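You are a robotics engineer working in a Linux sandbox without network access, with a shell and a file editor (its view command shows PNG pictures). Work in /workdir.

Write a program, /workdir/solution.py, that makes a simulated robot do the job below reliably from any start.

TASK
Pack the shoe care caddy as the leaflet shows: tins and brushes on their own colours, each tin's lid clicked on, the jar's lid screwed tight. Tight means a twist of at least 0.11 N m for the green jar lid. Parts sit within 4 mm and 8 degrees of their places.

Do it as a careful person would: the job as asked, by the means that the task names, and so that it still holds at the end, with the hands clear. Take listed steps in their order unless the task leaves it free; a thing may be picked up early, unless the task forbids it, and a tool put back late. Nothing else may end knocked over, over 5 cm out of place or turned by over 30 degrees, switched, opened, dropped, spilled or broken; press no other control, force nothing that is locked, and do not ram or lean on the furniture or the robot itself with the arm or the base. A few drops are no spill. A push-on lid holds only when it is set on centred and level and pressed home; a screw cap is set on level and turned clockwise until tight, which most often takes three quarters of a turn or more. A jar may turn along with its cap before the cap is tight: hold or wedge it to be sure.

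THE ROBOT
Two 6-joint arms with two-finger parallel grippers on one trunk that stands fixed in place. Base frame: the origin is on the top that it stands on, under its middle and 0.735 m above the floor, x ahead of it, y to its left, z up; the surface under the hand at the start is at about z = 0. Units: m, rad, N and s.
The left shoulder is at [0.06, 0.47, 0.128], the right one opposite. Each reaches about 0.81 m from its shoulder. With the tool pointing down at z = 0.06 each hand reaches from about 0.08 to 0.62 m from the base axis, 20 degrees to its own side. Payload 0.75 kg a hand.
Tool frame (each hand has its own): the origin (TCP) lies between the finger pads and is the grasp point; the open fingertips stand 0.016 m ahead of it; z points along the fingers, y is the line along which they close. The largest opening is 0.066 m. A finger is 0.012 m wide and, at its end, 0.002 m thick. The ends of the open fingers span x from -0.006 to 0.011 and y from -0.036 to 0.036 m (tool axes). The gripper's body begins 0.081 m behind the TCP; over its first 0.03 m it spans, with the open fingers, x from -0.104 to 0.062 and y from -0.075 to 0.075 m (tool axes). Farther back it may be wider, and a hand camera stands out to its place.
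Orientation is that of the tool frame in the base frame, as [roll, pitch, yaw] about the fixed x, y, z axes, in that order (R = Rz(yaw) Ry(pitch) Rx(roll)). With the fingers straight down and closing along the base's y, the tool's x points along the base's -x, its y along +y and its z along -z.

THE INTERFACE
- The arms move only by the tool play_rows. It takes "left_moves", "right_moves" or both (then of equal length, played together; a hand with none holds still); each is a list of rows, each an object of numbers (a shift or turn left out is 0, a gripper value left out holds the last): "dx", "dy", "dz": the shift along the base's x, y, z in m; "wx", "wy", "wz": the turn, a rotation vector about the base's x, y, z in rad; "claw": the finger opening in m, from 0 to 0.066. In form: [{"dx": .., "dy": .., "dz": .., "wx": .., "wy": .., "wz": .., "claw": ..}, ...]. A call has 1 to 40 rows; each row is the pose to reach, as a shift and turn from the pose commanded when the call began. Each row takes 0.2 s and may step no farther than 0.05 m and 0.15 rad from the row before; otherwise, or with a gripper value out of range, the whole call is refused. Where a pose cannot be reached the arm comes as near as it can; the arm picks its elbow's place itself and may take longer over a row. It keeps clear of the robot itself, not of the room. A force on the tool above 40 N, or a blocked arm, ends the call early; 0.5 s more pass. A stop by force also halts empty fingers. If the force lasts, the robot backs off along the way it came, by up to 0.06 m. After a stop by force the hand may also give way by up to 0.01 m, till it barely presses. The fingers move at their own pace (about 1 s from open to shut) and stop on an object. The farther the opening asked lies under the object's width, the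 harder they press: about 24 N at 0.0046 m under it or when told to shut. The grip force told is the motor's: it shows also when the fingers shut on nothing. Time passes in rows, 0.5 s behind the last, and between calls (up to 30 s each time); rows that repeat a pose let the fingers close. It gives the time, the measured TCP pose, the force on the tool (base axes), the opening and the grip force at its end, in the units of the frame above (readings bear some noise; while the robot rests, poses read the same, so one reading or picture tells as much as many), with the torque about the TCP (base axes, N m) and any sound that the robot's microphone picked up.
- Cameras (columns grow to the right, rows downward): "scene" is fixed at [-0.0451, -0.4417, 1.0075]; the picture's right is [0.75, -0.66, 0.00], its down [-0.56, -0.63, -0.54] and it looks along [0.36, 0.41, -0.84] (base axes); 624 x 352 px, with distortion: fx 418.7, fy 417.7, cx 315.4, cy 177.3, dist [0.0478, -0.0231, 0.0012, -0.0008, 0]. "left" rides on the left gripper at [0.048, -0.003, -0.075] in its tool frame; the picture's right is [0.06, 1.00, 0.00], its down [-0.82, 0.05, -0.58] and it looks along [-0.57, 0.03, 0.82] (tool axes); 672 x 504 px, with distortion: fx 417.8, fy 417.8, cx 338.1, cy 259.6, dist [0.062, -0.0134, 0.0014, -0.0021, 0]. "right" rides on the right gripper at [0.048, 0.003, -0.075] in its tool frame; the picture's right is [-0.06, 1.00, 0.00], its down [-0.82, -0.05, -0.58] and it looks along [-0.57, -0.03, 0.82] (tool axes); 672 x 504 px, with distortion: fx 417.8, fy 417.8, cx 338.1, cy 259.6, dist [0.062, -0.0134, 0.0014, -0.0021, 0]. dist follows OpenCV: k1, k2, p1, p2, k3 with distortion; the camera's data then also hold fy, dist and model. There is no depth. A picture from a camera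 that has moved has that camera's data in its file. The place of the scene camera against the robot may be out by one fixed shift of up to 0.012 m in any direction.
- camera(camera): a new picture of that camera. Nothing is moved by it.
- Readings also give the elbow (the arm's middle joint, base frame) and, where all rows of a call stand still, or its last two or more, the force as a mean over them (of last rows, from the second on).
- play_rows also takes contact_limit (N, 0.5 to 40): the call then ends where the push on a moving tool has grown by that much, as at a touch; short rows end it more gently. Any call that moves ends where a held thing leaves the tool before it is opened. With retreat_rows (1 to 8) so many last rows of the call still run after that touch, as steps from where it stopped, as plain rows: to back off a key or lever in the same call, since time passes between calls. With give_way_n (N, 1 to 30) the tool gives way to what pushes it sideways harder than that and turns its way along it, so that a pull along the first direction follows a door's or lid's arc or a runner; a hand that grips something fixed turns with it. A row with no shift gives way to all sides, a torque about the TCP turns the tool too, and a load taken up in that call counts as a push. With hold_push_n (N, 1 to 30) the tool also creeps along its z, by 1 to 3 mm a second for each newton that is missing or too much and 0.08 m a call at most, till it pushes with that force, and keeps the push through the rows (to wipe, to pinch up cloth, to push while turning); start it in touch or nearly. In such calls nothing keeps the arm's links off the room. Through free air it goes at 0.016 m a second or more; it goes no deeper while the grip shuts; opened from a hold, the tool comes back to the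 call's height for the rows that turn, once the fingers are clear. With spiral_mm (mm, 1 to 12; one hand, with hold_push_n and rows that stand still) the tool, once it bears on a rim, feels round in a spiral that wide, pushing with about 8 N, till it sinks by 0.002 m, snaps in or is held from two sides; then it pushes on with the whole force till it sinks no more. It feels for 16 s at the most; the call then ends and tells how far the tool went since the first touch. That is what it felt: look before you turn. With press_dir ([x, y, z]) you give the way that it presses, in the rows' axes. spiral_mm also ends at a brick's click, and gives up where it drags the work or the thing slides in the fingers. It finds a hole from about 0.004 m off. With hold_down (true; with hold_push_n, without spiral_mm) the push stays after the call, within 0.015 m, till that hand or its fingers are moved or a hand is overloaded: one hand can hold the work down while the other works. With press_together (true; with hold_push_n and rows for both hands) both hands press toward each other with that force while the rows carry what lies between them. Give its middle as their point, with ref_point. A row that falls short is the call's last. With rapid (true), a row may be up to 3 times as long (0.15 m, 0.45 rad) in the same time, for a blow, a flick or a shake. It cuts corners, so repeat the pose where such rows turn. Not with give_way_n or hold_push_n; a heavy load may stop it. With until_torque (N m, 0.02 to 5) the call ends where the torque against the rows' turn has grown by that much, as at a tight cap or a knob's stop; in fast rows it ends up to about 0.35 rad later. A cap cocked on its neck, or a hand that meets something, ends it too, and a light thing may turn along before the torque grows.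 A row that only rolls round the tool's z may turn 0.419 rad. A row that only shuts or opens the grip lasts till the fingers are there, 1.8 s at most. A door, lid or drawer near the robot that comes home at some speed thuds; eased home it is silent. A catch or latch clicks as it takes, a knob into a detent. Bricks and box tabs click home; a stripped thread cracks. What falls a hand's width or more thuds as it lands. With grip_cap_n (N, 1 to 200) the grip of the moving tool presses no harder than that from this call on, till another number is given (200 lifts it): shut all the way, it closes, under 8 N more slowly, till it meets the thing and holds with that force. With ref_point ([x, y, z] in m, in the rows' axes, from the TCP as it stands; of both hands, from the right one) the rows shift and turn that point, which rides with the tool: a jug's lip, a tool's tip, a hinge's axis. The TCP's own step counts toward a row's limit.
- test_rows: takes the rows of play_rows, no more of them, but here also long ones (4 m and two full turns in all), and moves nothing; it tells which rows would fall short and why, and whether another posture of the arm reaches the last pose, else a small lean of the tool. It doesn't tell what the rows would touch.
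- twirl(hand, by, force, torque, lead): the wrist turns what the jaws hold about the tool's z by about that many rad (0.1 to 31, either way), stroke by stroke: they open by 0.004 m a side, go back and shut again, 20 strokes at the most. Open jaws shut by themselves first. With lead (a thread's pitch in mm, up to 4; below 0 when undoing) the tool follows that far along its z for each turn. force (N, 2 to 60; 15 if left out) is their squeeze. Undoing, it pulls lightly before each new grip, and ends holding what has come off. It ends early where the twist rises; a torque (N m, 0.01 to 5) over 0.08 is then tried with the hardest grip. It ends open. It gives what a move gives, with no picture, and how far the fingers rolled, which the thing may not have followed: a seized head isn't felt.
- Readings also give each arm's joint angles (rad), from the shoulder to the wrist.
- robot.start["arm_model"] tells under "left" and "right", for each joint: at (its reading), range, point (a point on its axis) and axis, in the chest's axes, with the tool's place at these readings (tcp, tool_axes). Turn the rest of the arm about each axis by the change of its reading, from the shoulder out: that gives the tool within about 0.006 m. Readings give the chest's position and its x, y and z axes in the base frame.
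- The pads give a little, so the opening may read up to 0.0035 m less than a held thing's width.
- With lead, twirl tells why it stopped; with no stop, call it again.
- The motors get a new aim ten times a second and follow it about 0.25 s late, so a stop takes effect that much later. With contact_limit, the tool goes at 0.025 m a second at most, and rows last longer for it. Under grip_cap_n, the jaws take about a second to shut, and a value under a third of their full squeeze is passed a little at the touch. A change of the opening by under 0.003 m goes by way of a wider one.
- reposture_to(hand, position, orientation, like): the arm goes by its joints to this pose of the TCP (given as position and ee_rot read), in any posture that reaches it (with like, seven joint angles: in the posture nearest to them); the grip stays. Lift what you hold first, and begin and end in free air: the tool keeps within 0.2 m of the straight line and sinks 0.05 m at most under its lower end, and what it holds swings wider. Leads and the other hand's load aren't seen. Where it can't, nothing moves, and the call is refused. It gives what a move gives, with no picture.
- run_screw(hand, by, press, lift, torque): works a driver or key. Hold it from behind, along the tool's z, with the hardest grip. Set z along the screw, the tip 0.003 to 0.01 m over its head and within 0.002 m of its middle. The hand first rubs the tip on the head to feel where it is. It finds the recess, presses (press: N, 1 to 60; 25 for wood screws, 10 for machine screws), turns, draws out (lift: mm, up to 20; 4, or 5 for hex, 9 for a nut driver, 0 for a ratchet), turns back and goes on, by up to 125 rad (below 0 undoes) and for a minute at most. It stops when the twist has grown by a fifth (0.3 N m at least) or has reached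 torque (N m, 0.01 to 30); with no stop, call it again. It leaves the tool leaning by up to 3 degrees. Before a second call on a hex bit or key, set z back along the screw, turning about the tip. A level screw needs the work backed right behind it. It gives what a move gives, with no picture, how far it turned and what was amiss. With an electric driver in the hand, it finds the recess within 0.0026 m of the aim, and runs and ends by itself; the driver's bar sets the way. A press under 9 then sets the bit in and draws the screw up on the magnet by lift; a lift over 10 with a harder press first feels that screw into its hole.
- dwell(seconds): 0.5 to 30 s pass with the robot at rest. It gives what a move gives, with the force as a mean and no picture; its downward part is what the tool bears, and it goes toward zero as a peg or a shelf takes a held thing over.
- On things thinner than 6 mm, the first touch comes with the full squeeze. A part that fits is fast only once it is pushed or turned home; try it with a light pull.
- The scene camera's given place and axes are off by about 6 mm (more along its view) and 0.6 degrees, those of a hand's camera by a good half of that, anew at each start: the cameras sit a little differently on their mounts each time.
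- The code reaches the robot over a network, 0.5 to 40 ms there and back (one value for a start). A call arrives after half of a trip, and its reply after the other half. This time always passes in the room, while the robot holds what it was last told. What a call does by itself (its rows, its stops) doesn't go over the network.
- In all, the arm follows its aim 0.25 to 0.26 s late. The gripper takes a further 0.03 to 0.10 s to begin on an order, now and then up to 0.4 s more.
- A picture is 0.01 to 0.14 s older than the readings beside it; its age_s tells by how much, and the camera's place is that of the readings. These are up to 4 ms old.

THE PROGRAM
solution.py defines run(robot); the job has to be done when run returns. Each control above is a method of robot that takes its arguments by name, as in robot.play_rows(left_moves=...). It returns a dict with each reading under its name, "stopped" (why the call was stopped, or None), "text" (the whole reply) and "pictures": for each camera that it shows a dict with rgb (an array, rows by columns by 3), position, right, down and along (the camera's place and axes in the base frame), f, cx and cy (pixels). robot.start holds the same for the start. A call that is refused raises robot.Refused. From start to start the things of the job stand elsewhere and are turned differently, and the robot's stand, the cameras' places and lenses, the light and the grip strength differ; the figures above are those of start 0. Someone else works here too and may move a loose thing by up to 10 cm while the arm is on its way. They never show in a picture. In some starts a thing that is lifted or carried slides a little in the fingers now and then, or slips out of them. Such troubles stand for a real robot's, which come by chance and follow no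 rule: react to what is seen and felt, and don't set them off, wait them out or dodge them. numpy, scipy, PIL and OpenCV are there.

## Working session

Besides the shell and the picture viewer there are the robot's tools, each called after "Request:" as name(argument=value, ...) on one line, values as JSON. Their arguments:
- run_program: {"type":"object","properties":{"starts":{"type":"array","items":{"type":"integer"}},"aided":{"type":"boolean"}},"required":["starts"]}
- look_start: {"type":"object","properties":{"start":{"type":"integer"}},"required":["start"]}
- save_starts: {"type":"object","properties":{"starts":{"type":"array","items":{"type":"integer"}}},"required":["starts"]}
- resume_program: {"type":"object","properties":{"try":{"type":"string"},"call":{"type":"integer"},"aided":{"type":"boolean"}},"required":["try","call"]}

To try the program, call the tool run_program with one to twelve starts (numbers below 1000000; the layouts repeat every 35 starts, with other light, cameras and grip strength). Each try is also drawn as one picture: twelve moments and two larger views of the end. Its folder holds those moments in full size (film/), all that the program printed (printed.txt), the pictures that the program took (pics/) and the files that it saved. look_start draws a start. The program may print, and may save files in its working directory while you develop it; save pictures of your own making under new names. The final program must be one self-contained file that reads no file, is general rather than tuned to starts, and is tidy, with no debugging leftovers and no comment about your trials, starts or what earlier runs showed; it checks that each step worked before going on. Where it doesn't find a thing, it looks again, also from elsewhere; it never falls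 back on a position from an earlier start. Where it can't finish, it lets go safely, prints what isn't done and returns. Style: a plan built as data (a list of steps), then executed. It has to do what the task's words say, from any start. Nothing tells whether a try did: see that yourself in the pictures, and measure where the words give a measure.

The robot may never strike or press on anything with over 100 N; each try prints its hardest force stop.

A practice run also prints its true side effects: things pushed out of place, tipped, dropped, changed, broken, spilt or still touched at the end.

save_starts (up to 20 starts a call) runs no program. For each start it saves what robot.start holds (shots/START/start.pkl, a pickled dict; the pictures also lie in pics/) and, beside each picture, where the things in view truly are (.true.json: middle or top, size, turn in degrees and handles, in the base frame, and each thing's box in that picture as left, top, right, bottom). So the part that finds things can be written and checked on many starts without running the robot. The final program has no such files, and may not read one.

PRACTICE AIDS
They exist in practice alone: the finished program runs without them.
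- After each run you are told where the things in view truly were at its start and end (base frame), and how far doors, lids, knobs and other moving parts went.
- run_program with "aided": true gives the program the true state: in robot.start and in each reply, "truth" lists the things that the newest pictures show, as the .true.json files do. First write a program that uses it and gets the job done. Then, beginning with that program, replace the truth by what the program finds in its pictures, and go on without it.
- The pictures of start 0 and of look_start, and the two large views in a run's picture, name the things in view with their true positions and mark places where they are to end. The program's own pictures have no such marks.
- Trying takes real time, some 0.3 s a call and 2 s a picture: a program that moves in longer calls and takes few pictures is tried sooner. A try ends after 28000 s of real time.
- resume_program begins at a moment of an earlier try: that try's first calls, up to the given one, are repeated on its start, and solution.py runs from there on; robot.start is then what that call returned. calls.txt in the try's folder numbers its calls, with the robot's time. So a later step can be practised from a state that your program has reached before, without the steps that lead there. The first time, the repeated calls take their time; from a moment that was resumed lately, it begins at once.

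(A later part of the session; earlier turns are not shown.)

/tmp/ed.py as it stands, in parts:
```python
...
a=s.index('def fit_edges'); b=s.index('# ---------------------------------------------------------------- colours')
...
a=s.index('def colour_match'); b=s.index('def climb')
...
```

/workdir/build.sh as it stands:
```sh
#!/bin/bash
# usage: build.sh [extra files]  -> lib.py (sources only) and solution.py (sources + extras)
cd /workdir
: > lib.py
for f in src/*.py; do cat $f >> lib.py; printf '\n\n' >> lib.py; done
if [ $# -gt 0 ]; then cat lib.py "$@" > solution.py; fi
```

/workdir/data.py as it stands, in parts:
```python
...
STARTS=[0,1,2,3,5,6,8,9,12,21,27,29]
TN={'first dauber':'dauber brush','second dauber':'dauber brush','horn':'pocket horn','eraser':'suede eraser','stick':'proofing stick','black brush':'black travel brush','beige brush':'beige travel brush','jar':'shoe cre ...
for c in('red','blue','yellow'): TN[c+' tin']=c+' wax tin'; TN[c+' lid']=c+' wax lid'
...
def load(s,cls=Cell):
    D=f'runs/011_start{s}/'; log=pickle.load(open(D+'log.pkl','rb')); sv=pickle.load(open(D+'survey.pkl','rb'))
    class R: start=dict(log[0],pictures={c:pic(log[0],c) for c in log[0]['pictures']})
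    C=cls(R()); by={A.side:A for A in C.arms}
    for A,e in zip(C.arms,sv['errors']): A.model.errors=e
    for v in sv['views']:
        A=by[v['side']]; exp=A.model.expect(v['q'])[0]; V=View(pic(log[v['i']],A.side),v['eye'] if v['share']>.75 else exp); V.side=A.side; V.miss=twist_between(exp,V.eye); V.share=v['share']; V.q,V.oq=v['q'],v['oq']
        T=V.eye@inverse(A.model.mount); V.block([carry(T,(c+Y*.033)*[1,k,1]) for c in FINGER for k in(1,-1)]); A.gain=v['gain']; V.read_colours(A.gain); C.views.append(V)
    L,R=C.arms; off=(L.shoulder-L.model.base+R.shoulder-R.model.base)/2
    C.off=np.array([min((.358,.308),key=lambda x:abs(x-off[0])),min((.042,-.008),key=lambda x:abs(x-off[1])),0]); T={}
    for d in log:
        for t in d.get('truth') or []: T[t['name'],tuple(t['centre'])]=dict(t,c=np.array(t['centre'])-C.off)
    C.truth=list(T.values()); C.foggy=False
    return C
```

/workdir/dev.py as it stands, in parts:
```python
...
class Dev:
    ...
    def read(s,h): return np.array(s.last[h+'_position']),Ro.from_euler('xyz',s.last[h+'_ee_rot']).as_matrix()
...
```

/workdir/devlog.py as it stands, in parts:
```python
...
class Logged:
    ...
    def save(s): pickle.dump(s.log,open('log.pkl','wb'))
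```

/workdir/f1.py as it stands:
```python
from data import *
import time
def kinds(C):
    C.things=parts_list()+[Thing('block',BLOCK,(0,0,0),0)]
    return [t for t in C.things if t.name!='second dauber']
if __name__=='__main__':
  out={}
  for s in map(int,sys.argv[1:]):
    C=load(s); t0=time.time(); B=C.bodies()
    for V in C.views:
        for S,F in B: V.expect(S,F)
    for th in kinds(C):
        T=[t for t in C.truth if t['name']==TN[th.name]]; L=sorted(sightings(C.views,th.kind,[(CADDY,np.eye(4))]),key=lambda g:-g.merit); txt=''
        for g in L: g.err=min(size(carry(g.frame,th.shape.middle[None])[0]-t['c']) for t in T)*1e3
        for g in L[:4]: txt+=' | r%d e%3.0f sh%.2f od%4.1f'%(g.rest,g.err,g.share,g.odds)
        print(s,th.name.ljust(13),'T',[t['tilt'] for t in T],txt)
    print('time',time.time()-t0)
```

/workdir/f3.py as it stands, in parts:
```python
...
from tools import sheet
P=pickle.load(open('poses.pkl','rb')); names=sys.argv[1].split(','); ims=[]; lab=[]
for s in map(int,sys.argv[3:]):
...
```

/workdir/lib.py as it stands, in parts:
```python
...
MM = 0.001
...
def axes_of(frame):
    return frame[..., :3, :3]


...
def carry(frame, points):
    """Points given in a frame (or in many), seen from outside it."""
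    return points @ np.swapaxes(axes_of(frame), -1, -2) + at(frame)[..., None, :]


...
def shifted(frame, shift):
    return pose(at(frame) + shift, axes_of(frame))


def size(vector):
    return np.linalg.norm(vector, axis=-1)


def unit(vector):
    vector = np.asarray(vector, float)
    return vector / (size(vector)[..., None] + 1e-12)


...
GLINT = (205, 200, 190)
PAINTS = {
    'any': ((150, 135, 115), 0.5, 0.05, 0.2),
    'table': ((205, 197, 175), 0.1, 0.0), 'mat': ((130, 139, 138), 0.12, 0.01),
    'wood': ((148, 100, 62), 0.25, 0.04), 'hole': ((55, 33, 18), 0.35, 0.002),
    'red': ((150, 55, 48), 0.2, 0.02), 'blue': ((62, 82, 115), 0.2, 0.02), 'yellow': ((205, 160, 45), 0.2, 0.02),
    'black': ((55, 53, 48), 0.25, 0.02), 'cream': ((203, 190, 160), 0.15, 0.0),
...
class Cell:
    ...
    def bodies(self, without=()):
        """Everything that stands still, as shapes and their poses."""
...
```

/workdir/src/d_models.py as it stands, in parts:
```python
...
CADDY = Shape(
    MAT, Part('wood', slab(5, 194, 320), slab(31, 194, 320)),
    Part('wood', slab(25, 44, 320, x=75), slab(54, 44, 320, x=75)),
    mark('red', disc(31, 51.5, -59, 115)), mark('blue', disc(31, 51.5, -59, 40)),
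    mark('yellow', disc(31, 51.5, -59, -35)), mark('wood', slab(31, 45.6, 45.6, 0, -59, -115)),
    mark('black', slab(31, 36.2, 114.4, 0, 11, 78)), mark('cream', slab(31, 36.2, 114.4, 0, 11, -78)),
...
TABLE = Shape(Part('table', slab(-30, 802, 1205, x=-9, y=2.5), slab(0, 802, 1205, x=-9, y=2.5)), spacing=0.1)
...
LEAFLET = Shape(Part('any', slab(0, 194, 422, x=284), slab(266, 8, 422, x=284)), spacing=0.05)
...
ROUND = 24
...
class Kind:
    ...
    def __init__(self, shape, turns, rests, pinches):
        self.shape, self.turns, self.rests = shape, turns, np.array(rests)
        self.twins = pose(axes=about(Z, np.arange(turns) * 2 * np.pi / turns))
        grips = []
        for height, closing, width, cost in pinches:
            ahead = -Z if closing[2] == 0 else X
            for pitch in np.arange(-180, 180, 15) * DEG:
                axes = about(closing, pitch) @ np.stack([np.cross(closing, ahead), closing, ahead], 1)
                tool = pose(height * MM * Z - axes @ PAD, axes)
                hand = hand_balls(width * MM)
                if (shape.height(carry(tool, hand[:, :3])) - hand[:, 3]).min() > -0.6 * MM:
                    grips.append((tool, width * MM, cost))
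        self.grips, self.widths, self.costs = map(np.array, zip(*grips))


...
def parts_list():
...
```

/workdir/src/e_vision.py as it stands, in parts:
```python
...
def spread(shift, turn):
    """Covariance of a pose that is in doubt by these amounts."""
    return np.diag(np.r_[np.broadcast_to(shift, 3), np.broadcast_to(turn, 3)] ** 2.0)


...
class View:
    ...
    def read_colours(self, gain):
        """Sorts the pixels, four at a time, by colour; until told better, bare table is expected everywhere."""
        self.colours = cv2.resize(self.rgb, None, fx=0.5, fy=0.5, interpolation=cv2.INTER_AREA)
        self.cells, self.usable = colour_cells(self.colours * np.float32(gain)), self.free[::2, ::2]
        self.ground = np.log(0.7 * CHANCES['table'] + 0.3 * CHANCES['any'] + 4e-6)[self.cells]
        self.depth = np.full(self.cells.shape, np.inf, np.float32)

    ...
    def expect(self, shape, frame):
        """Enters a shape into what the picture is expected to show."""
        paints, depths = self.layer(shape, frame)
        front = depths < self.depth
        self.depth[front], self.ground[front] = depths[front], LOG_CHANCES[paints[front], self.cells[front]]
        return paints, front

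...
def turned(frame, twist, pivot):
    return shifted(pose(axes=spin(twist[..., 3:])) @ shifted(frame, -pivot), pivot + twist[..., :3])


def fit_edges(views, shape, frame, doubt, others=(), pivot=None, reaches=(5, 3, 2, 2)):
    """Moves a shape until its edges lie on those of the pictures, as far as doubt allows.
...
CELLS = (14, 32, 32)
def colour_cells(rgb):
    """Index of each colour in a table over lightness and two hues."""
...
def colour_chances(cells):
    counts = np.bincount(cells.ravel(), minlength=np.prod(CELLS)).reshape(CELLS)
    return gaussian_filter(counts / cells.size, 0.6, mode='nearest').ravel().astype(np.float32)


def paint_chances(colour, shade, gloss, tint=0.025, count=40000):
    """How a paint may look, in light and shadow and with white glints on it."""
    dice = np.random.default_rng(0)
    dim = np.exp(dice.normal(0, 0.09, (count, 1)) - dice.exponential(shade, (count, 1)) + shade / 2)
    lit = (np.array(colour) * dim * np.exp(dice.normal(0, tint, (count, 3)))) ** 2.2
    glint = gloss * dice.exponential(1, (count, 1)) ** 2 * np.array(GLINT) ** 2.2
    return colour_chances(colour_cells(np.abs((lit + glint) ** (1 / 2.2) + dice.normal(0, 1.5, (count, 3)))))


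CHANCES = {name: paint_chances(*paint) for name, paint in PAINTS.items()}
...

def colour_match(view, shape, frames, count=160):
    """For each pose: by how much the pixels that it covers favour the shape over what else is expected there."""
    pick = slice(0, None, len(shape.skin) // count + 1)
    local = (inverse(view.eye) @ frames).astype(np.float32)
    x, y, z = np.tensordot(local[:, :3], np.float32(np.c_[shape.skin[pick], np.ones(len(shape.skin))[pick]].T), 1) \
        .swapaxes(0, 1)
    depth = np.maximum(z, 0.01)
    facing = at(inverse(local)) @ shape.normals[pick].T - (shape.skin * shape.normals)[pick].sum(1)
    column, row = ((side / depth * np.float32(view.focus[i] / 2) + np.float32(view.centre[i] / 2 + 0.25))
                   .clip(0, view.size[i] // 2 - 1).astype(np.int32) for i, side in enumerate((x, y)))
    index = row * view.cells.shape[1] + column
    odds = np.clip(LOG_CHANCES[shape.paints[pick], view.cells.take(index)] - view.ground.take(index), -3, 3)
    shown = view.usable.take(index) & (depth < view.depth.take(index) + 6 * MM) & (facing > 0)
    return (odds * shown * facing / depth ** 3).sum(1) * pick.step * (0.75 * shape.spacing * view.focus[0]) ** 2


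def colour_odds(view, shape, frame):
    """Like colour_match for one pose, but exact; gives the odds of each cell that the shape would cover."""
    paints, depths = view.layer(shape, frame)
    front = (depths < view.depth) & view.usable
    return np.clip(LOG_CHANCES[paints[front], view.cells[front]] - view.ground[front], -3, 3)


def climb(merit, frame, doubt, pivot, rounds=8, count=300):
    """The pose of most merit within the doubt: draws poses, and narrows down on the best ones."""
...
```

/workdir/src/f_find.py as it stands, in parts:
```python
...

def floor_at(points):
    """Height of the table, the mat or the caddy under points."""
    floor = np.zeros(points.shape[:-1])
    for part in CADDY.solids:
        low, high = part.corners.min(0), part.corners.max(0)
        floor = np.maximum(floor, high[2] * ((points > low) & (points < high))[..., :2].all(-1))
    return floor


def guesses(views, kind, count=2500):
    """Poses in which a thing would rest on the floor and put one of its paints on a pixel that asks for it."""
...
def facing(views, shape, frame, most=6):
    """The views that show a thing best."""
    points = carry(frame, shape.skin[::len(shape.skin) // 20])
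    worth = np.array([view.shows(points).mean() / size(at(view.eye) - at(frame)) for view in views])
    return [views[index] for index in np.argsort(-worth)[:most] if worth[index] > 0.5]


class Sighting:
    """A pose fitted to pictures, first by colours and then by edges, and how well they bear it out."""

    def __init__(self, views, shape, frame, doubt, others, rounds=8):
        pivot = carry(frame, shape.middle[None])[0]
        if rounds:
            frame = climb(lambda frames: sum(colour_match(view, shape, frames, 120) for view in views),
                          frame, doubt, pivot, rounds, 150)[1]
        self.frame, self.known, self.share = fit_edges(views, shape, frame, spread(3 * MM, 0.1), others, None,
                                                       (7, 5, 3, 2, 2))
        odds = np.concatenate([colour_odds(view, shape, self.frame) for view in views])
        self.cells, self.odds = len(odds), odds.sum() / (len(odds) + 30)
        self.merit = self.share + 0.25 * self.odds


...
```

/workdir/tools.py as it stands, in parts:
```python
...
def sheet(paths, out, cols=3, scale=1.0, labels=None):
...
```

View /workdir/v/a.png

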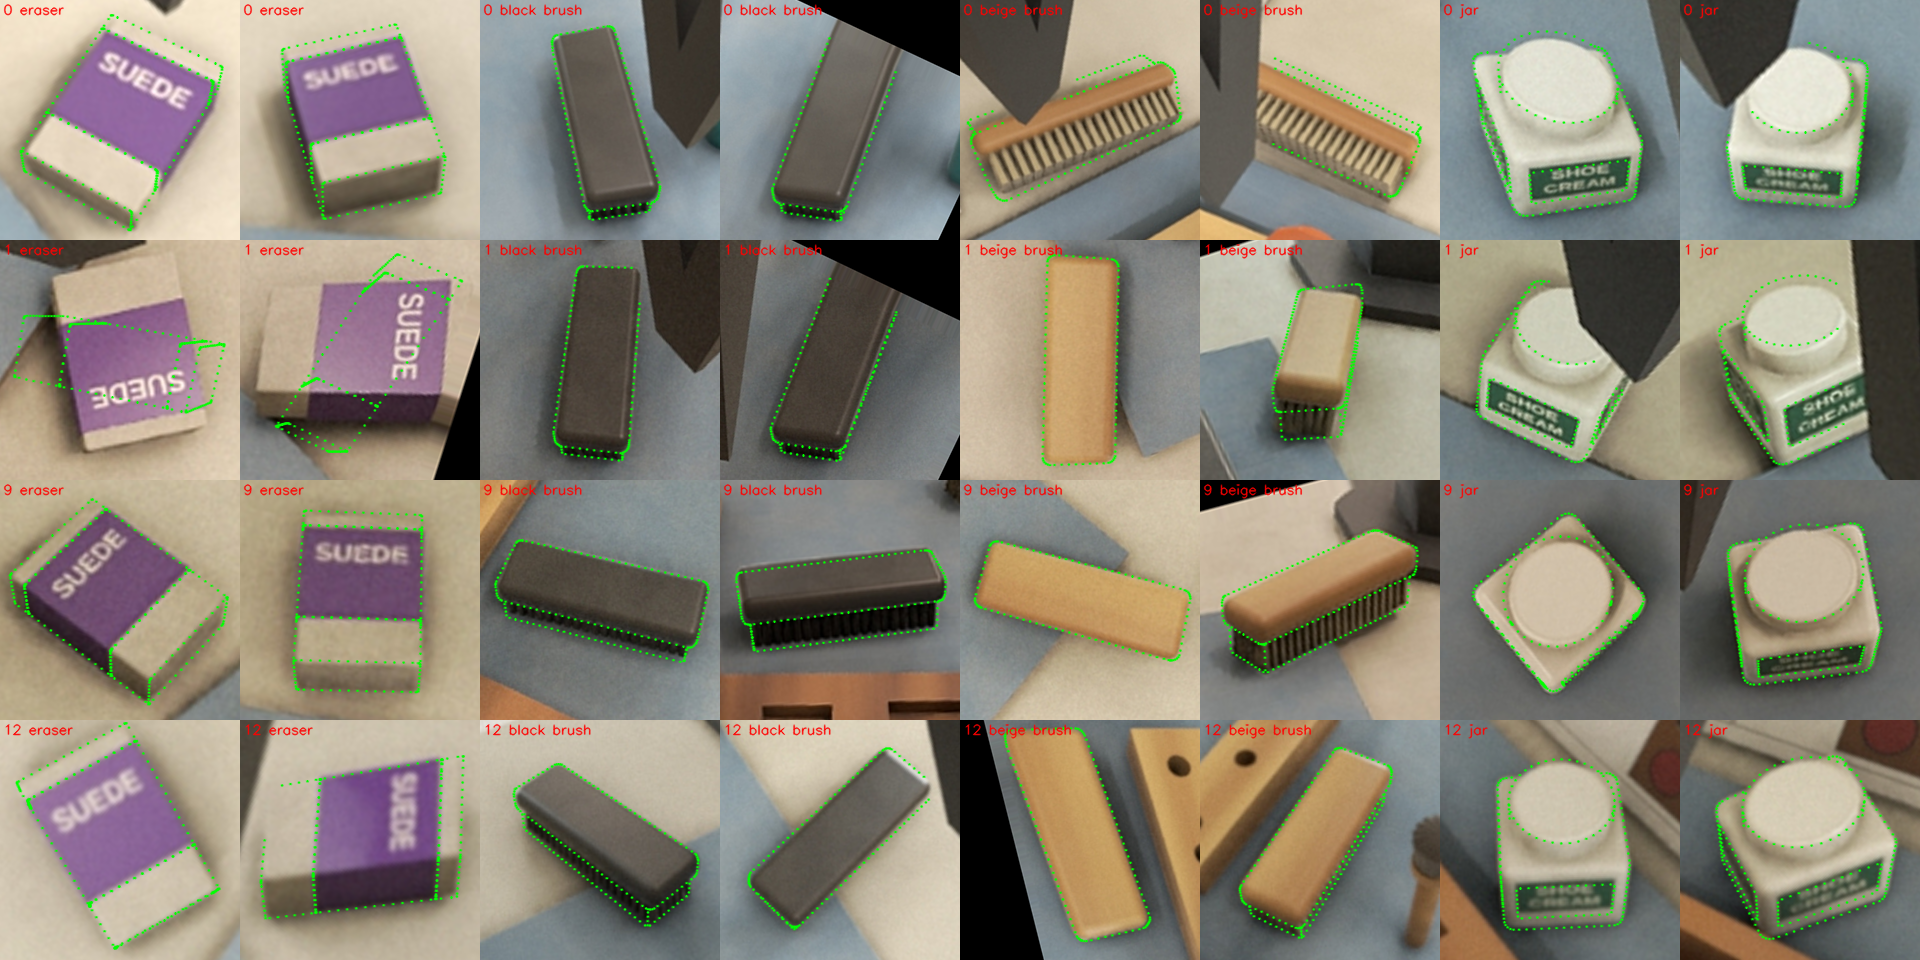

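```bash
cd /workdir && cat > f4.py <<'E'
from data import *
from f1 import kinds
P=pickle.load(open('poses.pkl','rb')); names=list(PAINTS); out=[]; rng=np.random.default_rng(0)
for s in STARTS:
    C=load(s); K={t.name:t for t in kinds(C)}; B=C.bodies()
    for V in C.views:
        lab=np.full(V.cells.shape,-1); own=np.full(V.cells.shape,-1)
        for i,(S,F) in enumerate(B+[(K[n].shape,F) for n,F in P[s]]):
            p,f=V.expect(S,F); lab[f]=p[f]; own[f]=i
            if i>=len(B) and (s,P[s][i-len(B)][0]) in[(1,'eraser'),(0,'beige brush'),(1,'jar')]: lab[f]=-1
        for S,F in [(S,F) for S,F in B if S in(TABLE,)]: pass
        k=np.ones((3,3),np.uint8); l8=(lab+1).astype(np.uint8); ok=(cv2.erode(l8,k)==cv2.dilate(l8,k))&V.usable&(lab>=0)&(V.depth<.55)
        ok&=(own>=len(B))|(rng.random(ok.shape)<.05+(lab>3))
        on=np.array([-1]*len(B)+[list(K).index(n) for n,F in P[s]]+[-1])[own]; on[own==1]=-2
        out.append(np.c_[V.colours[ok],lab[ok],on[ok],np.full(ok.sum(),s),np.full(ok.sum(),V.side=='right'),np.full(ok.sum(),len(out))].astype(np.int16))
D=np.vstack(out); np.save('pix.npy',D); print(len(D))
E
python3 f4.py; cat > f5.py <<'E'
from data import *
D=np.load('pix.npy'); names=list(PAINTS); K=[t.name for t in parts_list() if t.name!='second dauber']+['block']
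np.set_printoptions(precision=2)
for s in STARTS:
  for c in(0,1):
    E=D[(D[:,5]==s)&(D[:,6]==c)&(D[:,4]==-1)]; med={n:np.median(E[E[:,3]==names.index(n),:3],0) for n in('table','mat','wood','red','cream')}
    g=np.exp(np.mean([np.log(np.array(PAINTS[n][0])/med[n]) for n in('table','mat','wood')],0))
    print(s,c,g,*[(med[n]*g).round().astype(int) for n in med])
E
python3 f5.py
```

```text
2143270
0 0 [1.01 0.96 0.9 ] [206 192 161] [126 137 135] [152 104  69] [139  59  50] [205 189 154]
0 1 [0.9  0.9  0.87] [210 198 170] [130 141 141] [145  98  62] [137  56  48] [191 174 140]
1 0 [1.06 1.02 0.99] [204 193 160] [129 139 139] [150 102  67] [139  56  49] [198 184 150]
1 1 [1.08 1.13 1.14] [218 210 182] [129 138 138] [140  94  59] [142  54  46] [192 177 137]
2 0 [0.94 0.94 0.94] [198 187 158] [129 140 138] [154 105  69] [140  58  49] [203 188 157]
2 1 [0.93 0.91 0.92] [208 198 173] [130 140 138] [146  99  63] [147  60  52] [184 169 134]
3 0 [1.17 1.17 1.12] [203 189 155] [123 132 133] [158 110  73] [140  57  49] [225 208 168]
3 1 [1.17 1.15 1.12] [217 204 175] [124 134 134] [146 100  64] [137  54  46] [196 179 141]
5 0 [1.   0.99 1.01] [190 180 155] [133 142 141] [156 107  68] [148  61  51] [201 189 160]
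5 1 [1.   1.03 1.07] [202 194 172] [131 139 138] [150 101  63] [142  57  46] [182 169 138]
6 0 [1.04 1.02 0.95] [196 184 156] [129 138 136] [156 108  70] [145  59  50] [201 186 155]
6 1 [0.87 0.88 0.85] [202 193 168] [128 136 133] [152 104  67] [147  59  49] [183 169 138]
8 0 [1.14 1.12 1.14] [205 191 160] [126 136 135] [153 106  70] [139  56  48] [206 189 154]
8 1 [1.04 1.04 1.05] [211 199 173] [125 136 133] [149 101  65] [146  58  48] [191 175 139]
9 0 [1.14 1.21 1.22] [202 193 161] [128 139 139] [152 102  67] [140  55  48] [209 195 158]
9 1 [1.02 1.05 1.05] [215 205 177] [129 139 139] [142  96  61] [144  56  47] [191 177 136]
12 0 [1.14 1.15 1.14] [204 192 161] [127 138 138] [152 103  67] [134  54  46] [208 192 158]
12 1 [1.04 1.04 1.02] [216 205 177] [128 138 138] [142  97  61] [134  53  44] [186 171 133]
21 0 [1.07 1.05 0.98] [203 190 159] [129 140 140] [151 103  68] [140  58  50] [211 194 158]
21 1 [1.13 1.08 0.98] [216 204 174] [126 137 137] [145  98  63] [132  54  46] [197 180 140]
27 0 [1.27 1.2  1.16] [216 199 161] [126 136 138] [146 101  67] [132  53  46] [212 193 152]
27 1 [1.2  1.19 1.16] [225 211 179] [121 131 133] [144  99  63] [132  54  45] [196 176 135]
29 0 [1.08 1.08 1.04] [206 192 156] [125 136 136] [152 105  71] [139  57  50] [211 193 154]
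29 1 [1.21 1.2  1.14] [222 210 179] [124 134 133] [143  97  63] [121  49  41] [193 176 136]
```

```bash
cd /workdir && cat > f6.py <<'E'
from data import *
from scipy.optimize import minimize
D=np.load('pix.npy'); names=list(PAINTS); K=[t.name for t in parts_list() if t.name!='second dauber']+['block']
rgb=D[:,:3].astype(np.float32)
for s in STARTS:
  for c in(0,1):
    m=(D[:,5]==s)&(D[:,6]==c); E=D[m&(D[:,4]==-1)]
    rgb[m]*=np.exp(np.mean([np.log(np.array(PAINTS[n][0])/np.median(E[E[:,3]==names.index(n),:3],0)) for n in('table','mat','wood')],0))
cells=colour_cells(rgb); ims=[]
groups={}
for p,o in np.unique(D[:,3:5],axis=0): groups[names[p],'walls' if o==-2 else 'room' if o<0 else K[o]]=(D[:,3]==p)&(D[:,4]==o)
from tools import sheet
lab=[]
for k,m in groups.items():
    x=rgb[m][np.random.default_rng(0).integers(m.sum(),size=100*150)]; x=x[np.argsort(x.sum(1))].reshape(150,100,3); x=np.array([c[np.argsort(c[:,0]/(c[:,2]+12))] for c in x]).swapaxes(0,1)
    ims.append(cv2.resize(np.uint8(x.clip(0,255))[...,::-1],(220,110),interpolation=0)); lab.append(f'{k[0]}/{k[1]} {m.sum()//1000}k')
sheet(ims,'v/a.png',cols=7,labels=lab)
pickle.dump({k:(rgb[m][::max(1,m.sum()//40000)],D[m][::max(1,m.sum()//40000),5:]) for k,m in groups.items()},open('paintpix.pkl','wb'))
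E
python3 f6.py
```

```text
(no output)
```

View /workdir/v/a.png

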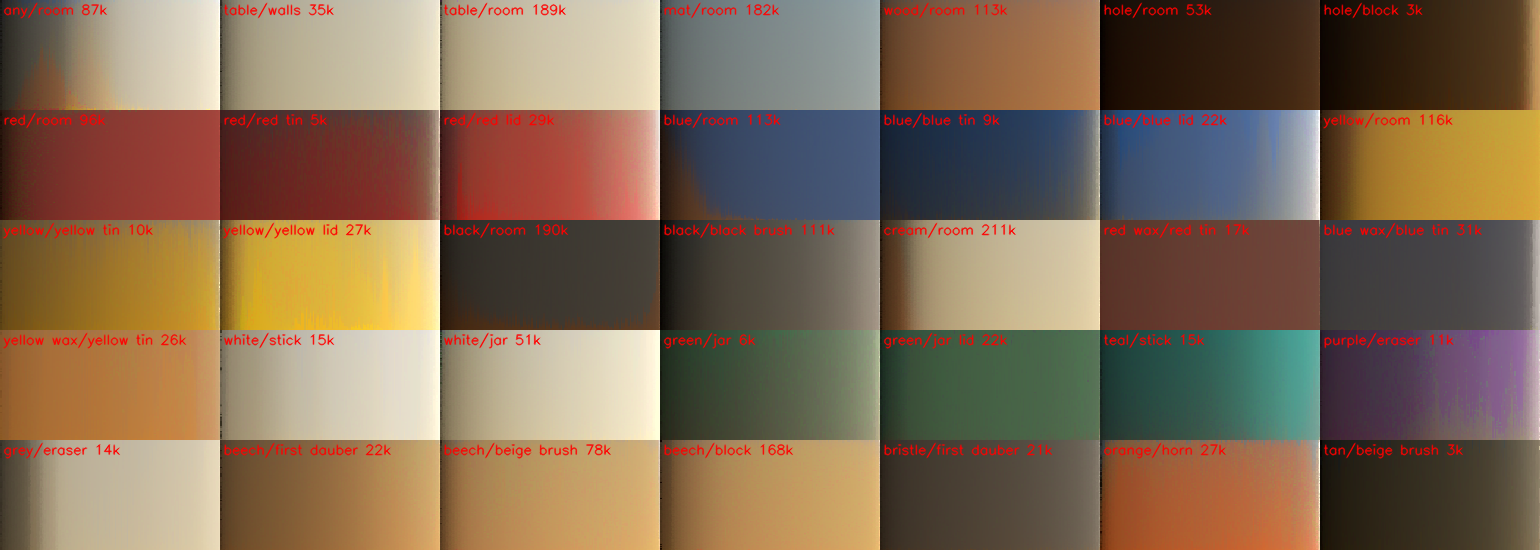

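```bash
cd /workdir && cat > f7.py <<'E'
from data import *
from scipy.optimize import minimize
G=pickle.load(open('paintpix.pkl','rb')); rng=np.random.default_rng(0)
def take(*ks): return np.vstack([G[k][0][rng.integers(len(G[k][0]),size=20000)] for k in ks])
sets={n:take(*[k for k in G if k[0]==n and len(G[k][0])>2000]) for n in PAINTS}
for c in('red','blue','yellow'): sets[c]=take((c,c+' tin'),(c,c+' lid'),(c,c+' lid'),(c,'room'))
sets['black']=take(('black','black brush'),('black','black brush'),('black','room'))
sets['white']=take(('white','stick'),('white','jar')); sets['table']=take(('table','room'),('table','room'),('table','walls'))
N=20000; n1=rng.normal(size=(N,1)); e1=rng.exponential(size=(N,1)); n3=rng.normal(size=(N,3)); e2=rng.exponential(size=(N,1)); n4=rng.normal(size=(N,3))
def model(colour,light,shade,gloss,tint):
    lit=(colour*np.exp(light*n1-shade*e1**1.5+tint*n3))**2.2
    return colour_chances(colour_cells(np.abs((lit+gloss*e2**3*np.array(GLINT)**2.2)**(1/2.2)+1.5*n4)))
for n in sys.argv[1].split(','):
    x=sets[n]*np.exp(rng.normal(0,.04,(len(sets[n]),1))+rng.normal(0,.012,(len(sets[n]),3))); h=np.bincount(colour_cells(x).ravel(),minlength=np.prod(CELLS))/len(x)
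    f=lambda p:-h@np.log(model(np.exp(p[:3]),*np.exp(p[3:]))+2e-5)
    p=np.log(np.r_[np.median(x,0)*1.05,.12,.1,.004,.02]); r=minimize(f,p,method='Nelder-Mead',options=dict(maxfev=500,initial_simplex=p+np.vstack([np.zeros(7),np.diag([.06]*3+[.6,.6,1.2,.6])])))
    p=np.exp(r.x); print("'%s': ((%d, %d, %d), %.2f, %.2f, %.4f, %.3f),"%(n,*p.round(4)),'  ll %.2f old %.2f best %.2f'%(-r.fun,h@np.log(CHANCES[n]+2e-5),h@np.log(gaussian_filter(h.reshape(CELLS),.6).ravel()+2e-5)))
E
export OMP_NUM_THREADS=1 OPENBLAS_NUM_THREADS=1; python3 f7.py "any,table,mat,wood,hole,red,blue,yellow,black,cream,red wax" > /tmp/a.txt & python3 f7.py "blue wax,yellow wax,white,green,teal,purple,grey,beech,bristle,orange,tan" >/tmp/b.txt; wait; cat /tmp/a.txt /tmp/b.txt
```

```text
'any': ((200, 188, 162), 0.07, 0.31, 0.0781, 0.009),   ll -6.37 old -7.54 best -5.22
'table': ((216, 203, 172), 0.07, 0.06, 0.0108, 0.008),   ll -3.97 old -4.91 best -3.75
'mat': ((137, 148, 147), 0.02, 0.07, 0.0002, 0.003),   ll -3.71 old -4.14 best -3.80
'wood': ((163, 112, 71), 0.07, 0.10, 0.0028, 0.007),   ll -3.84 old -4.14 best -3.76
'hole': ((54, 33, 14), 0.27, 0.13, 0.0001, 0.018),   ll -5.34 old -6.29 best -4.80
'red': ((159, 64, 52), 0.09, 0.13, 0.0069, 0.039),   ll -5.59 old -6.06 best -5.16
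'blue': ((65, 87, 122), 0.09, 0.17, 0.0207, 0.008),   ll -5.76 old -5.88 best -5.33
'yellow': ((210, 164, 54), 0.09, 0.11, 0.0135, 0.030),   ll -5.02 old -5.18 best -4.60
'black': ((77, 71, 61), 0.31, 0.07, 0.0024, 0.003),   ll -5.21 old -7.03 best -4.87
'cream': ((204, 187, 149), 0.02, 0.05, 0.0093, 0.002),   ll -4.61 old -5.66 best -4.03
'red wax': ((112, 68, 55), 0.00, 0.00, 0.0000, 0.000),   ll -2.92 old -5.27 best -2.98
'blue wax': ((76, 73, 75), 0.00, 0.03, 0.0036, 0.005),   ll -4.17 old -6.01 best -4.10
'yellow wax': ((187, 125, 62), 0.01, 0.01, 0.0056, 0.007),   ll -3.18 old -3.94 best -3.20
'white': ((221, 210, 182), 0.06, 0.08, 0.0167, 0.020),   ll -4.62 old -5.82 best -4.05
'green': ((76, 99, 71), 0.07, 0.11, 0.0041, 0.060),   ll -5.51 old -6.41 best -4.77
'teal': ((52, 103, 93), 0.31, 0.06, 0.0029, 0.012),   ll -5.04 old -6.45 best -4.83
'purple': ((95, 67, 96), 0.31, 0.10, 0.0134, 0.036),   ll -5.79 old -7.68 best -5.27
'grey': ((208, 192, 161), 0.06, 0.15, 0.0119, 0.009),   ll -4.37 old -6.24 best -3.79
'beech': ((195, 149, 91), 0.06, 0.13, 0.0028, 0.027),   ll -4.25 old -4.38 best -3.92
'bristle': ((89, 77, 62), 0.02, 0.08, 0.0044, 0.003),   ll -4.25 old -5.13 best -4.01
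'orange': ((186, 103, 54), 0.06, 0.07, 0.0191, 0.042),   ll -4.76 old -5.40 best -4.40
'tan': ((61, 52, 35), 0.27, 0.09, 0.0025, 0.007),   ll -5.40 old -6.45 best -4.78
```

```bash
cd /workdir && cat > src/c00_paints.py <<'E'
# ---------------------------------------------------------------- paints

GLINT = (205, 200, 190)

# Colour, scatter of its brightness, depth of its shadows, gloss and scatter of its hue.
PAINTS = {
    'any': ((185, 172, 148), 0.15, 0.45, 0.02, 0.08),
    'table': ((216, 203, 173), 0.08, 0.1, 0.008, 0.015),
    'mat': ((138, 149, 148), 0.06, 0.1, 0.001, 0.015),
    'wood': ((163, 112, 71), 0.08, 0.14, 0.003, 0.015),
    'hole': ((58, 35, 16), 0.27, 0.13, 0.001, 0.02),
    'red': ((162, 62, 50), 0.1, 0.15, 0.012, 0.035),
    'blue': ((65, 88, 125), 0.1, 0.17, 0.02, 0.025),
    'yellow': ((212, 165, 52), 0.1, 0.12, 0.015, 0.03),
    'black': ((72, 67, 58), 0.3, 0.1, 0.003, 0.015),
    'cream': ((206, 189, 151), 0.06, 0.08, 0.008, 0.015),
    'red wax': ((112, 66, 53), 0.08, 0.04, 0.006, 0.02),
    'blue wax': ((75, 72, 75), 0.08, 0.04, 0.006, 0.02),
    'yellow wax': ((187, 125, 62), 0.08, 0.04, 0.008, 0.02),
    'white': ((221, 210, 182), 0.08, 0.1, 0.016, 0.022),
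    'green': ((72, 102, 70), 0.1, 0.12, 0.005, 0.035),
    'teal': ((48, 108, 97), 0.3, 0.06, 0.004, 0.025),
    'purple': ((100, 64, 112), 0.25, 0.12, 0.012, 0.04),
    'grey': ((208, 192, 161), 0.08, 0.16, 0.01, 0.015),
    'beech': ((195, 149, 91), 0.08, 0.14, 0.004, 0.027),
    'bristle': ((89, 77, 62), 0.1, 0.1, 0.004, 0.015),
    'orange': ((188, 100, 50), 0.09, 0.08, 0.015, 0.035),
    'tan': ((100, 86, 58), 0.4, 0.15, 0.004, 0.025),
}
E
cat > /tmp/ed.py <<'E'
s=open('src/e_vision.py').read()
a=s.index('def paint_chances'); b=s.index('def colour_match')
s=s[:a]+'''def paint_chances(colour, light, shade, gloss, tint, count=40000):
    """How a paint may look, in light and shadow and with white glints on it."""
    dice = np.random.default_rng(0)
    dim = dice.normal(0, light, (count, 1)) - shade * dice.exponential(1, (count, 1)) ** 1.5
    lit = (colour * np.exp(dim + dice.normal(0, tint, (count, 3)))) ** 2.2
    glint = gloss * dice.exponential(1, (count, 1)) ** 3 * np.array(GLINT) ** 2.2
    return colour_chances(colour_cells(np.abs((lit + glint) ** (1 / 2.2) + dice.normal(0, 1.5, (count, 3)))))


CHANCES = np.array([paint_chances(*paint) for paint in PAINTS.values()])
LOG_CHANCES = np.log(CHANCES + 0.04 * CHANCES[0] + 1e-5)


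'''+s[b:]
s=s.replace("np.log(0.7 * CHANCES['table'] + 0.3 * CHANCES['any'] + 4e-6)[self.cells]","np.log(CHANCES[:2].mean(0) + 1e-5)[self.cells]")
open('src/e_vision.py','w').write(s)
s=open('src/f_find.py').read()
a=s.index('class Sighting')
s=s[:a]+'''def laid_flat(kind, frame):
    """The nearest pose in which a thing rests level on the floor, and which of its rests that is."""
    ups = kind.lows @ axes_of(frame).T
    nearest = ups[:, 2].argmax()
    up = ups[nearest]
    if kind.turns == ROUND:
        rests = kind.rests[:, 2, 2]
        level = rests[np.abs(rests - frame[2, 2]).argmin()]
        up = unit(Z - frame[2, 2] * frame[:3, 2]) * np.sqrt(1 - level ** 2) + level * frame[:3, 2]
    middle = carry(frame, kind.shape.middle[None])[0]
    flat = turned(frame, np.r_[0, 0, 0, np.cross(up, Z)], middle)
    return shifted(flat, (floor_at(middle) - carry(flat, kind.shape.corners)[:, 2].min()) * Z)


class Sighting:
    """A pose fitted to the edges in pictures, and how well edges and colours bear it out."""

    def __init__(self, views, shape, frame, doubt, others, reaches=(7, 5, 3, 2, 2)):
        self.frame, self.known, self.share = fit_edges(views, shape, frame, doubt, others, None, reaches)
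        odds = np.concatenate([colour_odds(view, shape, self.frame) for view in views])
        self.cells, self.odds = len(odds), odds.sum() / (len(odds) + 30)
        self.merit = self.share + 0.25 * self.odds


def sight(views, kind, frame, doubt, others):
    """Fits a thing by its colours and then by its edges; level on the floor, if that does about as well."""
    shape = kind.shape
    frame = climb(lambda frames: sum(colour_match(view, shape, frames, 150) for view in views),
                  frame, doubt, carry(frame, shape.middle[None])[0], 9, 150)[1]
    free = Sighting(views, shape, frame, spread(3 * MM, 0.15), others)
    flat = Sighting(views, shape, laid_flat(kind, free.frame), LEVEL, others)
    flat.merit += 0.05
    return max(free, flat, key=lambda sighting: sighting.merit)


def sightings(views, kind, others, places=3):
    """The likeliest few places and ways for a thing to lie."""
    shape, found = kind.shape, []
    frames, rests = guesses(views, kind)
    merits = sum(colour_match(view, shape, frames, 40) for view in views)
    middles = carry(frames, shape.middle[None])[:, 0]
    for _ in range(places):
        if not len(merits) or merits.max() <= 0:
            break
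        near = size(middles - middles[merits.argmax()]) < shape.reach + 0.01
        for rest in np.unique(rests[near & (merits > 0)]):
            frame = frames[np.where(near & (rests == rest), merits, 0).argmax()]
            best = facing(views, shape, frame)
            if best:
                found.append(sight(best, kind, frame, spread([0.01, 0.01, 0.004], [0.12, 0.12, 0.4]), others))
                found[-1].rest = rest
        merits[near] = 0
    return found
'''
s=s.replace("def floor_at","LEVEL = spread([3 * MM, 3 * MM, 0.2 * MM], [0.003, 0.003, 0.1])\n\n\ndef floor_at")
open('src/f_find.py','w').write(s)
s=open('src/d_models.py').read()
s=s.replace("        grips = []\n","        self.lows = (self.rests[:, None] @ axes_of(self.twins))[:, :, 2].reshape(-1, 3)\n        grips = []\n")
open('src/d_models.py','w').write(s)
s=open('data.py').read()
s=s.replace("    L,R=C.arms; off","""    for A in C.arms:
        px=[[],[],[]]; vs=[V for V in C.views if V.side==A.side]
        for V in vs:
            lab=np.zeros(V.cells.shape,int)
            for S in (TABLE,LEAFLET,CADDY):
                p,f=V.expect(S,np.eye(4)); lab[f]=p[f]
            for k in range(3): px[k].append(V.colours[(lab==k+1)&V.usable&(V.depth<.55)][::7])
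        A.gain=np.exp(np.mean([np.log(np.array(c)/np.median(np.vstack(p),0)) for c,p in zip([(205,197,175),(130,139,138),(148,100,62)],px)],0))
        for V in vs: V.read_colours(A.gain)
    L,R=C.arms; off""")
open('data.py','w').write(s)
E
python3 /tmp/ed.py; ./build.sh; export OMP_NUM_THREADS=1 OPENBLAS_NUM_THREADS=1; python3 f1.py 0 1 > /tmp/a.txt & python3 f1.py 12 29 >/tmp/b.txt; wait; cat /tmp/a.txt /tmp/b.txt | cut -c1-100
```

```text
0 first dauber  T [0, 0]  | r0 e  0 sh0.77 od 2.5 | r0 e  0 sh0.75 od 2.5 | r1 e198 sh0.24 od 2.1 | 
0 horn          T [2]  | r0 e  5 sh0.30 od 2.2 | r0 e249 sh0.33 od 1.2 | r1 e 63 sh0.30 od 0.8 | r1 
0 eraser        T [90]  | r0 e736 sh0.35 od 1.7 | r1 e738 sh0.38 od 1.0 | r1 e681 sh0.22 od 1.3 | r0
0 stick         T [0]  | r0 e  0 sh0.90 od 2.0 | r0 e446 sh0.17 od 2.4 | r0 e367 sh0.16 od 2.2 | r1 
0 black brush   T [0]  | r2 e  3 sh0.56 od 2.6 | r0 e  1 sh0.61 od 2.6 | r1 e  1 sh0.55 od 2.4 | r1 
0 beige brush   T [81]  | r2 e  2 sh0.66 od 2.7 | r1 e263 sh0.63 od 1.9 | r0 e108 sh0.39 od 2.8 | r2
0 jar           T [0]  | r0 e  0 sh0.73 od 2.5 | r1 e  7 sh0.71 od 2.5 | r2 e360 sh0.17 od 2.3 | r2 
0 jar lid       T [0]  | r1 e  1 sh0.77 od 2.6 | r0 e  1 sh0.75 od 2.6 | r1 e260 sh0.45 od 0.7 | r0 
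0 red tin       T [12]  | r1 e233 sh0.79 od 2.5 | r0 e  2 sh0.82 od 2.3 | r1 e  5 sh0.58 od 1.8 | r2
0 red lid       T [0]  | r0 e  1 sh0.81 od 2.4 | r1 e  1 sh0.78 od 2.5 | r1 e234 sh0.61 od 1.8 | r0 
0 blue tin      T [0]  | r0 e  0 sh0.82 od 2.3 | r1 e212 sh0.73 od 2.1 | r2 e  3 sh0.60 od 2.2 | r1 
0 blue lid      T [0]  | r1 e  1 sh0.88 od 2.1 | r0 e  1 sh0.89 od 2.0 | r1 e211 sh0.59 od 0.6 | r0 
0 yellow tin    T [0]  | r0 e  1 sh0.86 od 2.8 | r1 e  2 sh0.93 od 2.0 | r2 e  2 sh0.71 od 2.6 | r1 
0 yellow lid    T [15]  | r1 e600 sh0.23 od 2.6 | r1 e653 sh0.20 od 2.7 | r1 e586 sh0.25 od 2.5 | r0
0 block         T [0]  | r0 e  0 sh0.70 od 2.8 | r0 e 45 sh0.34 od 1.4 | r0 e204 sh0.27 od 1.1
time 13.066709280014038
1 first dauber  T [86, 0]  | r1 e184 sh0.30 od 2.3 | r1 e158 sh0.33 od 2.0 | r0 e191 sh0.30 od 1.3 |
1 horn          T [2]  | r0 e  8 sh0.28 od 1.9 | r0 e207 sh0.29 od 1.4 | r1 e 60 sh0.33 od 1.0 | r1 
1 eraser        T [95]  | r1 e  1 sh0.78 od 1.6 | r2 e  9 sh0.27 od 1.3 | r1 e133 sh0.33 od 1.3 | r2
1 stick         T [0]  | r0 e  0 sh0.93 od 2.1 | r0 e232 sh0.37 od 1.1 | r1 e252 sh0.23 od 1.1 | r1 
1 black brush   T [0]  | r2 e  1 sh0.68 od 2.7 | r1 e  1 sh0.66 od 2.5 | r0 e  4 sh0.54 od 2.5 | r2 
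1 beige brush   T [10]  | r0 e279 sh0.53 od 2.8 | r1 e146 sh0.68 od 2.0 | r2 e276 sh0.43 od 2.7 | r1
1 jar           T [12]  | r2 e622 sh0.33 od 1.3 | r0 e615 sh0.33 od 1.3 | r0 e497 sh0.34 od 1.1 | r0
1 jar lid       T [16]  | r1 e  1 sh0.84 od 2.6 | r0 e  1 sh0.84 od 2.6 | r0 e101 sh0.41 od 0.0
1 red tin       T [0]  | r0 e  1 sh0.87 od 2.3 | r1 e  2 sh0.83 od 2.1 | r1 e279 sh0.69 od 2.5 | r2 
1 red lid       T [0]  | r0 e  0 sh0.98 od 2.5 | r1 e  0 sh0.91 od 2.5 | r1 e279 sh0.62 od 1.9 | r0 
1 blue tin      T [0]  | r0 e  0 sh0.94 od 2.4 | r1 e132 sh0.69 od 2.8 | r2 e  3 sh0.69 od 2.2 | r1 
1 blue lid      T [0]  | r0 e  1 sh0.93 od 2.6 | r1 e  1 sh0.83 od 2.8 | r0 e132 sh0.61 od 0.5 | r0 
1 yellow tin    T [0]  | r0 e  0 sh0.92 od 2.7 | r1 e  0 sh0.87 od 2.1 | r2 e515 sh0.30 od 2.6 | r1 
1 yellow lid    T [0]  | r1 e  1 sh1.00 od 3.0 | r0 e  0 sh0.91 od 2.7 | r1 e117 sh0.61 od 2.0 | r1 
1 block         T [0]  | r0 e  0 sh0.73 od 2.7 | r0 e411 sh0.35 od 0.7 | r0 e 88 sh0.32 od 0.3
time 13.664188146591187
12 first dauber  T [0, 0]  | r1 e135 sh0.30 od 2.1 | r1 e 91 sh0.20 od 2.0 | r1 e133 sh0.17 od 1.3 |
12 horn          T [2]  | r0 e  5 sh0.36 od 2.4 | r1 e 70 sh0.32 od 0.9 | r1 e 56 sh0.30 od 0.9 | r1
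12 eraser        T [90]  | r1 e  0 sh0.87 od 1.6 | r2 e 12 sh0.35 od 1.5 | r0 e448 sh0.32 od 1.4 | r
12 stick         T [0]  | r0 e371 sh0.39 od 1.4 | r1 e614 sh0.17 od 2.3 | r0 e489 sh0.08 od 2.5 | r0
12 black brush   T [6]  | r0 e  3 sh0.61 od 1.9 | r1 e  4 sh0.54 od 1.8 | r0 e887 sh0.35 od 2.0 | r1
12 beige brush   T [0]  | r2 e  3 sh0.37 od 2.6 | r1 e 66 sh0.25 od 2.2 | r0 e 41 sh0.19 od 1.9 | r0
12 jar           T [0]  | r0 e  0 sh0.60 od 1.7 | r1 e  7 sh0.47 od 1.6 | r2 e133 sh0.27 od 1.9 | r0
12 jar lid       T [0]  | r1 e  3 sh0.69 od 2.5 | r0 e  3 sh0.69 od 2.5 | r0 e448 sh0.45 od 0.6 | r1
12 red tin       T [0]  | r1 e155 sh0.65 od 2.5 | r0 e  1 sh0.68 od 2.2 | r2 e  4 sh0.62 od 2.1 | r1
12 red lid       T [0]  | r0 e  2 sh0.82 od 2.4 | r1 e  4 sh0.76 od 2.5 | r1 e156 sh0.63 od 1.9 | r0
12 blue tin      T [0]  | r0 e  0 sh0.76 od 2.3 | r1 e266 sh0.58 od 2.6 | r2 e  3 sh0.54 od 2.1 | r2
12 blue lid      T [13]  | r0 e  1 sh0.76 od 2.5 | r1 e  6 sh0.61 od 2.6 | r1 e268 sh0.59 od 0.5 | r
12 yellow tin    T [20]  | r0 e  1 sh0.77 od 2.7 | r1 e  2 sh0.57 od 2.6 | r2 e  4 sh0.44 od 2.6 | r
12 yellow lid    T [0]  | r1 e295 sh0.53 od 2.6 | r0 e294 sh0.36 od 2.2 | r1 e625 sh0.25 od 2.4 | r1
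12 block         T [0]  | r0 e  0 sh0.74 od 2.7 | r0 e 51 sh0.43 od 1.2 | r0 e136 sh0.27 od-0.2
time 12.94452691078186
29 first dauber  T [86, 0]  | r1 e258 sh0.27 od 2.2 | r1 e191 sh0.26 od 2.2 | r1 e219 sh0.27 od 2.0 
29 horn          T [2]  | r0 e  7 sh0.33 od 2.0 | r0 e 10 sh0.29 od 1.8 | r0 e267 sh0.26 od 1.7 | r1
29 eraser        T [0]  | r0 e649 sh0.36 od 1.5 | r2 e112 sh0.37 od 1.4 | r0 e 92 sh0.33 od 1.2 | r1
29 stick         T [90]  | r0 e645 sh0.36 od 1.8 | r0 e456 sh0.19 od 2.4 | r0 e549 sh0.20 od 2.1 | r
29 black brush   T [0]  | r0 e  1 sh0.66 od 2.5 | r2 e  3 sh0.45 od 2.5 | r1 e  5 sh0.51 od 2.3 | r1
29 beige brush   T [0]  | r0 e  0 sh0.68 od 2.9 | r1 e  2 sh0.45 od 2.4 | r0 e109 sh0.30 od 2.8 | r0
29 jar           T [0]  | r0 e  1 sh0.62 od 2.5 | r1 e 10 sh0.51 od 2.3 | r2 e458 sh0.22 od 2.2 | r2
29 jar lid       T [0]  | r1 e  0 sh0.57 od 2.0 | r0 e  1 sh0.55 od 2.0 | r0 e274 sh0.40 od 0.3 | r1
29 red tin       T [0]  | r0 e  2 sh0.81 od 2.4 | r1 e439 sh0.67 od 2.5 | r1 e  2 sh0.70 od 1.9 | r2
29 red lid       T [13]  | r1 e440 sh0.73 od 2.0 | r1 e  5 sh0.55 od 2.4 | r0 e  4 sh0.47 od 2.0 | r
29 blue tin      T [0]  | r0 e  2 sh0.83 od 2.4 | r1 e136 sh0.74 od 2.7 | r2 e  2 sh0.66 od 2.3 | r0
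29 blue lid      T [12]  | r0 e  2 sh0.88 od 2.5 | r1 e  2 sh0.78 od 2.7 | r0 e134 sh0.54 od 0.4 | r
29 yellow tin    T [0]  | r1 e491 sh0.21 od 2.7 | r2 e497 sh0.22 od 2.7 | r0 e548 sh0.19 od 2.7 | r2
29 yellow lid    T [0]  | r0 e  0 sh0.87 od 2.3 | r1 e  1 sh0.85 od 2.6 | r1 e475 sh0.27 od 2.7 | r1
29 block         T [0]  | r0 e  0 sh0.75 od 2.8 | r0 e127 sh0.23 od 1.2 | r0 e 89 sh0.21 od 0.5
time 14.051234006881714
```

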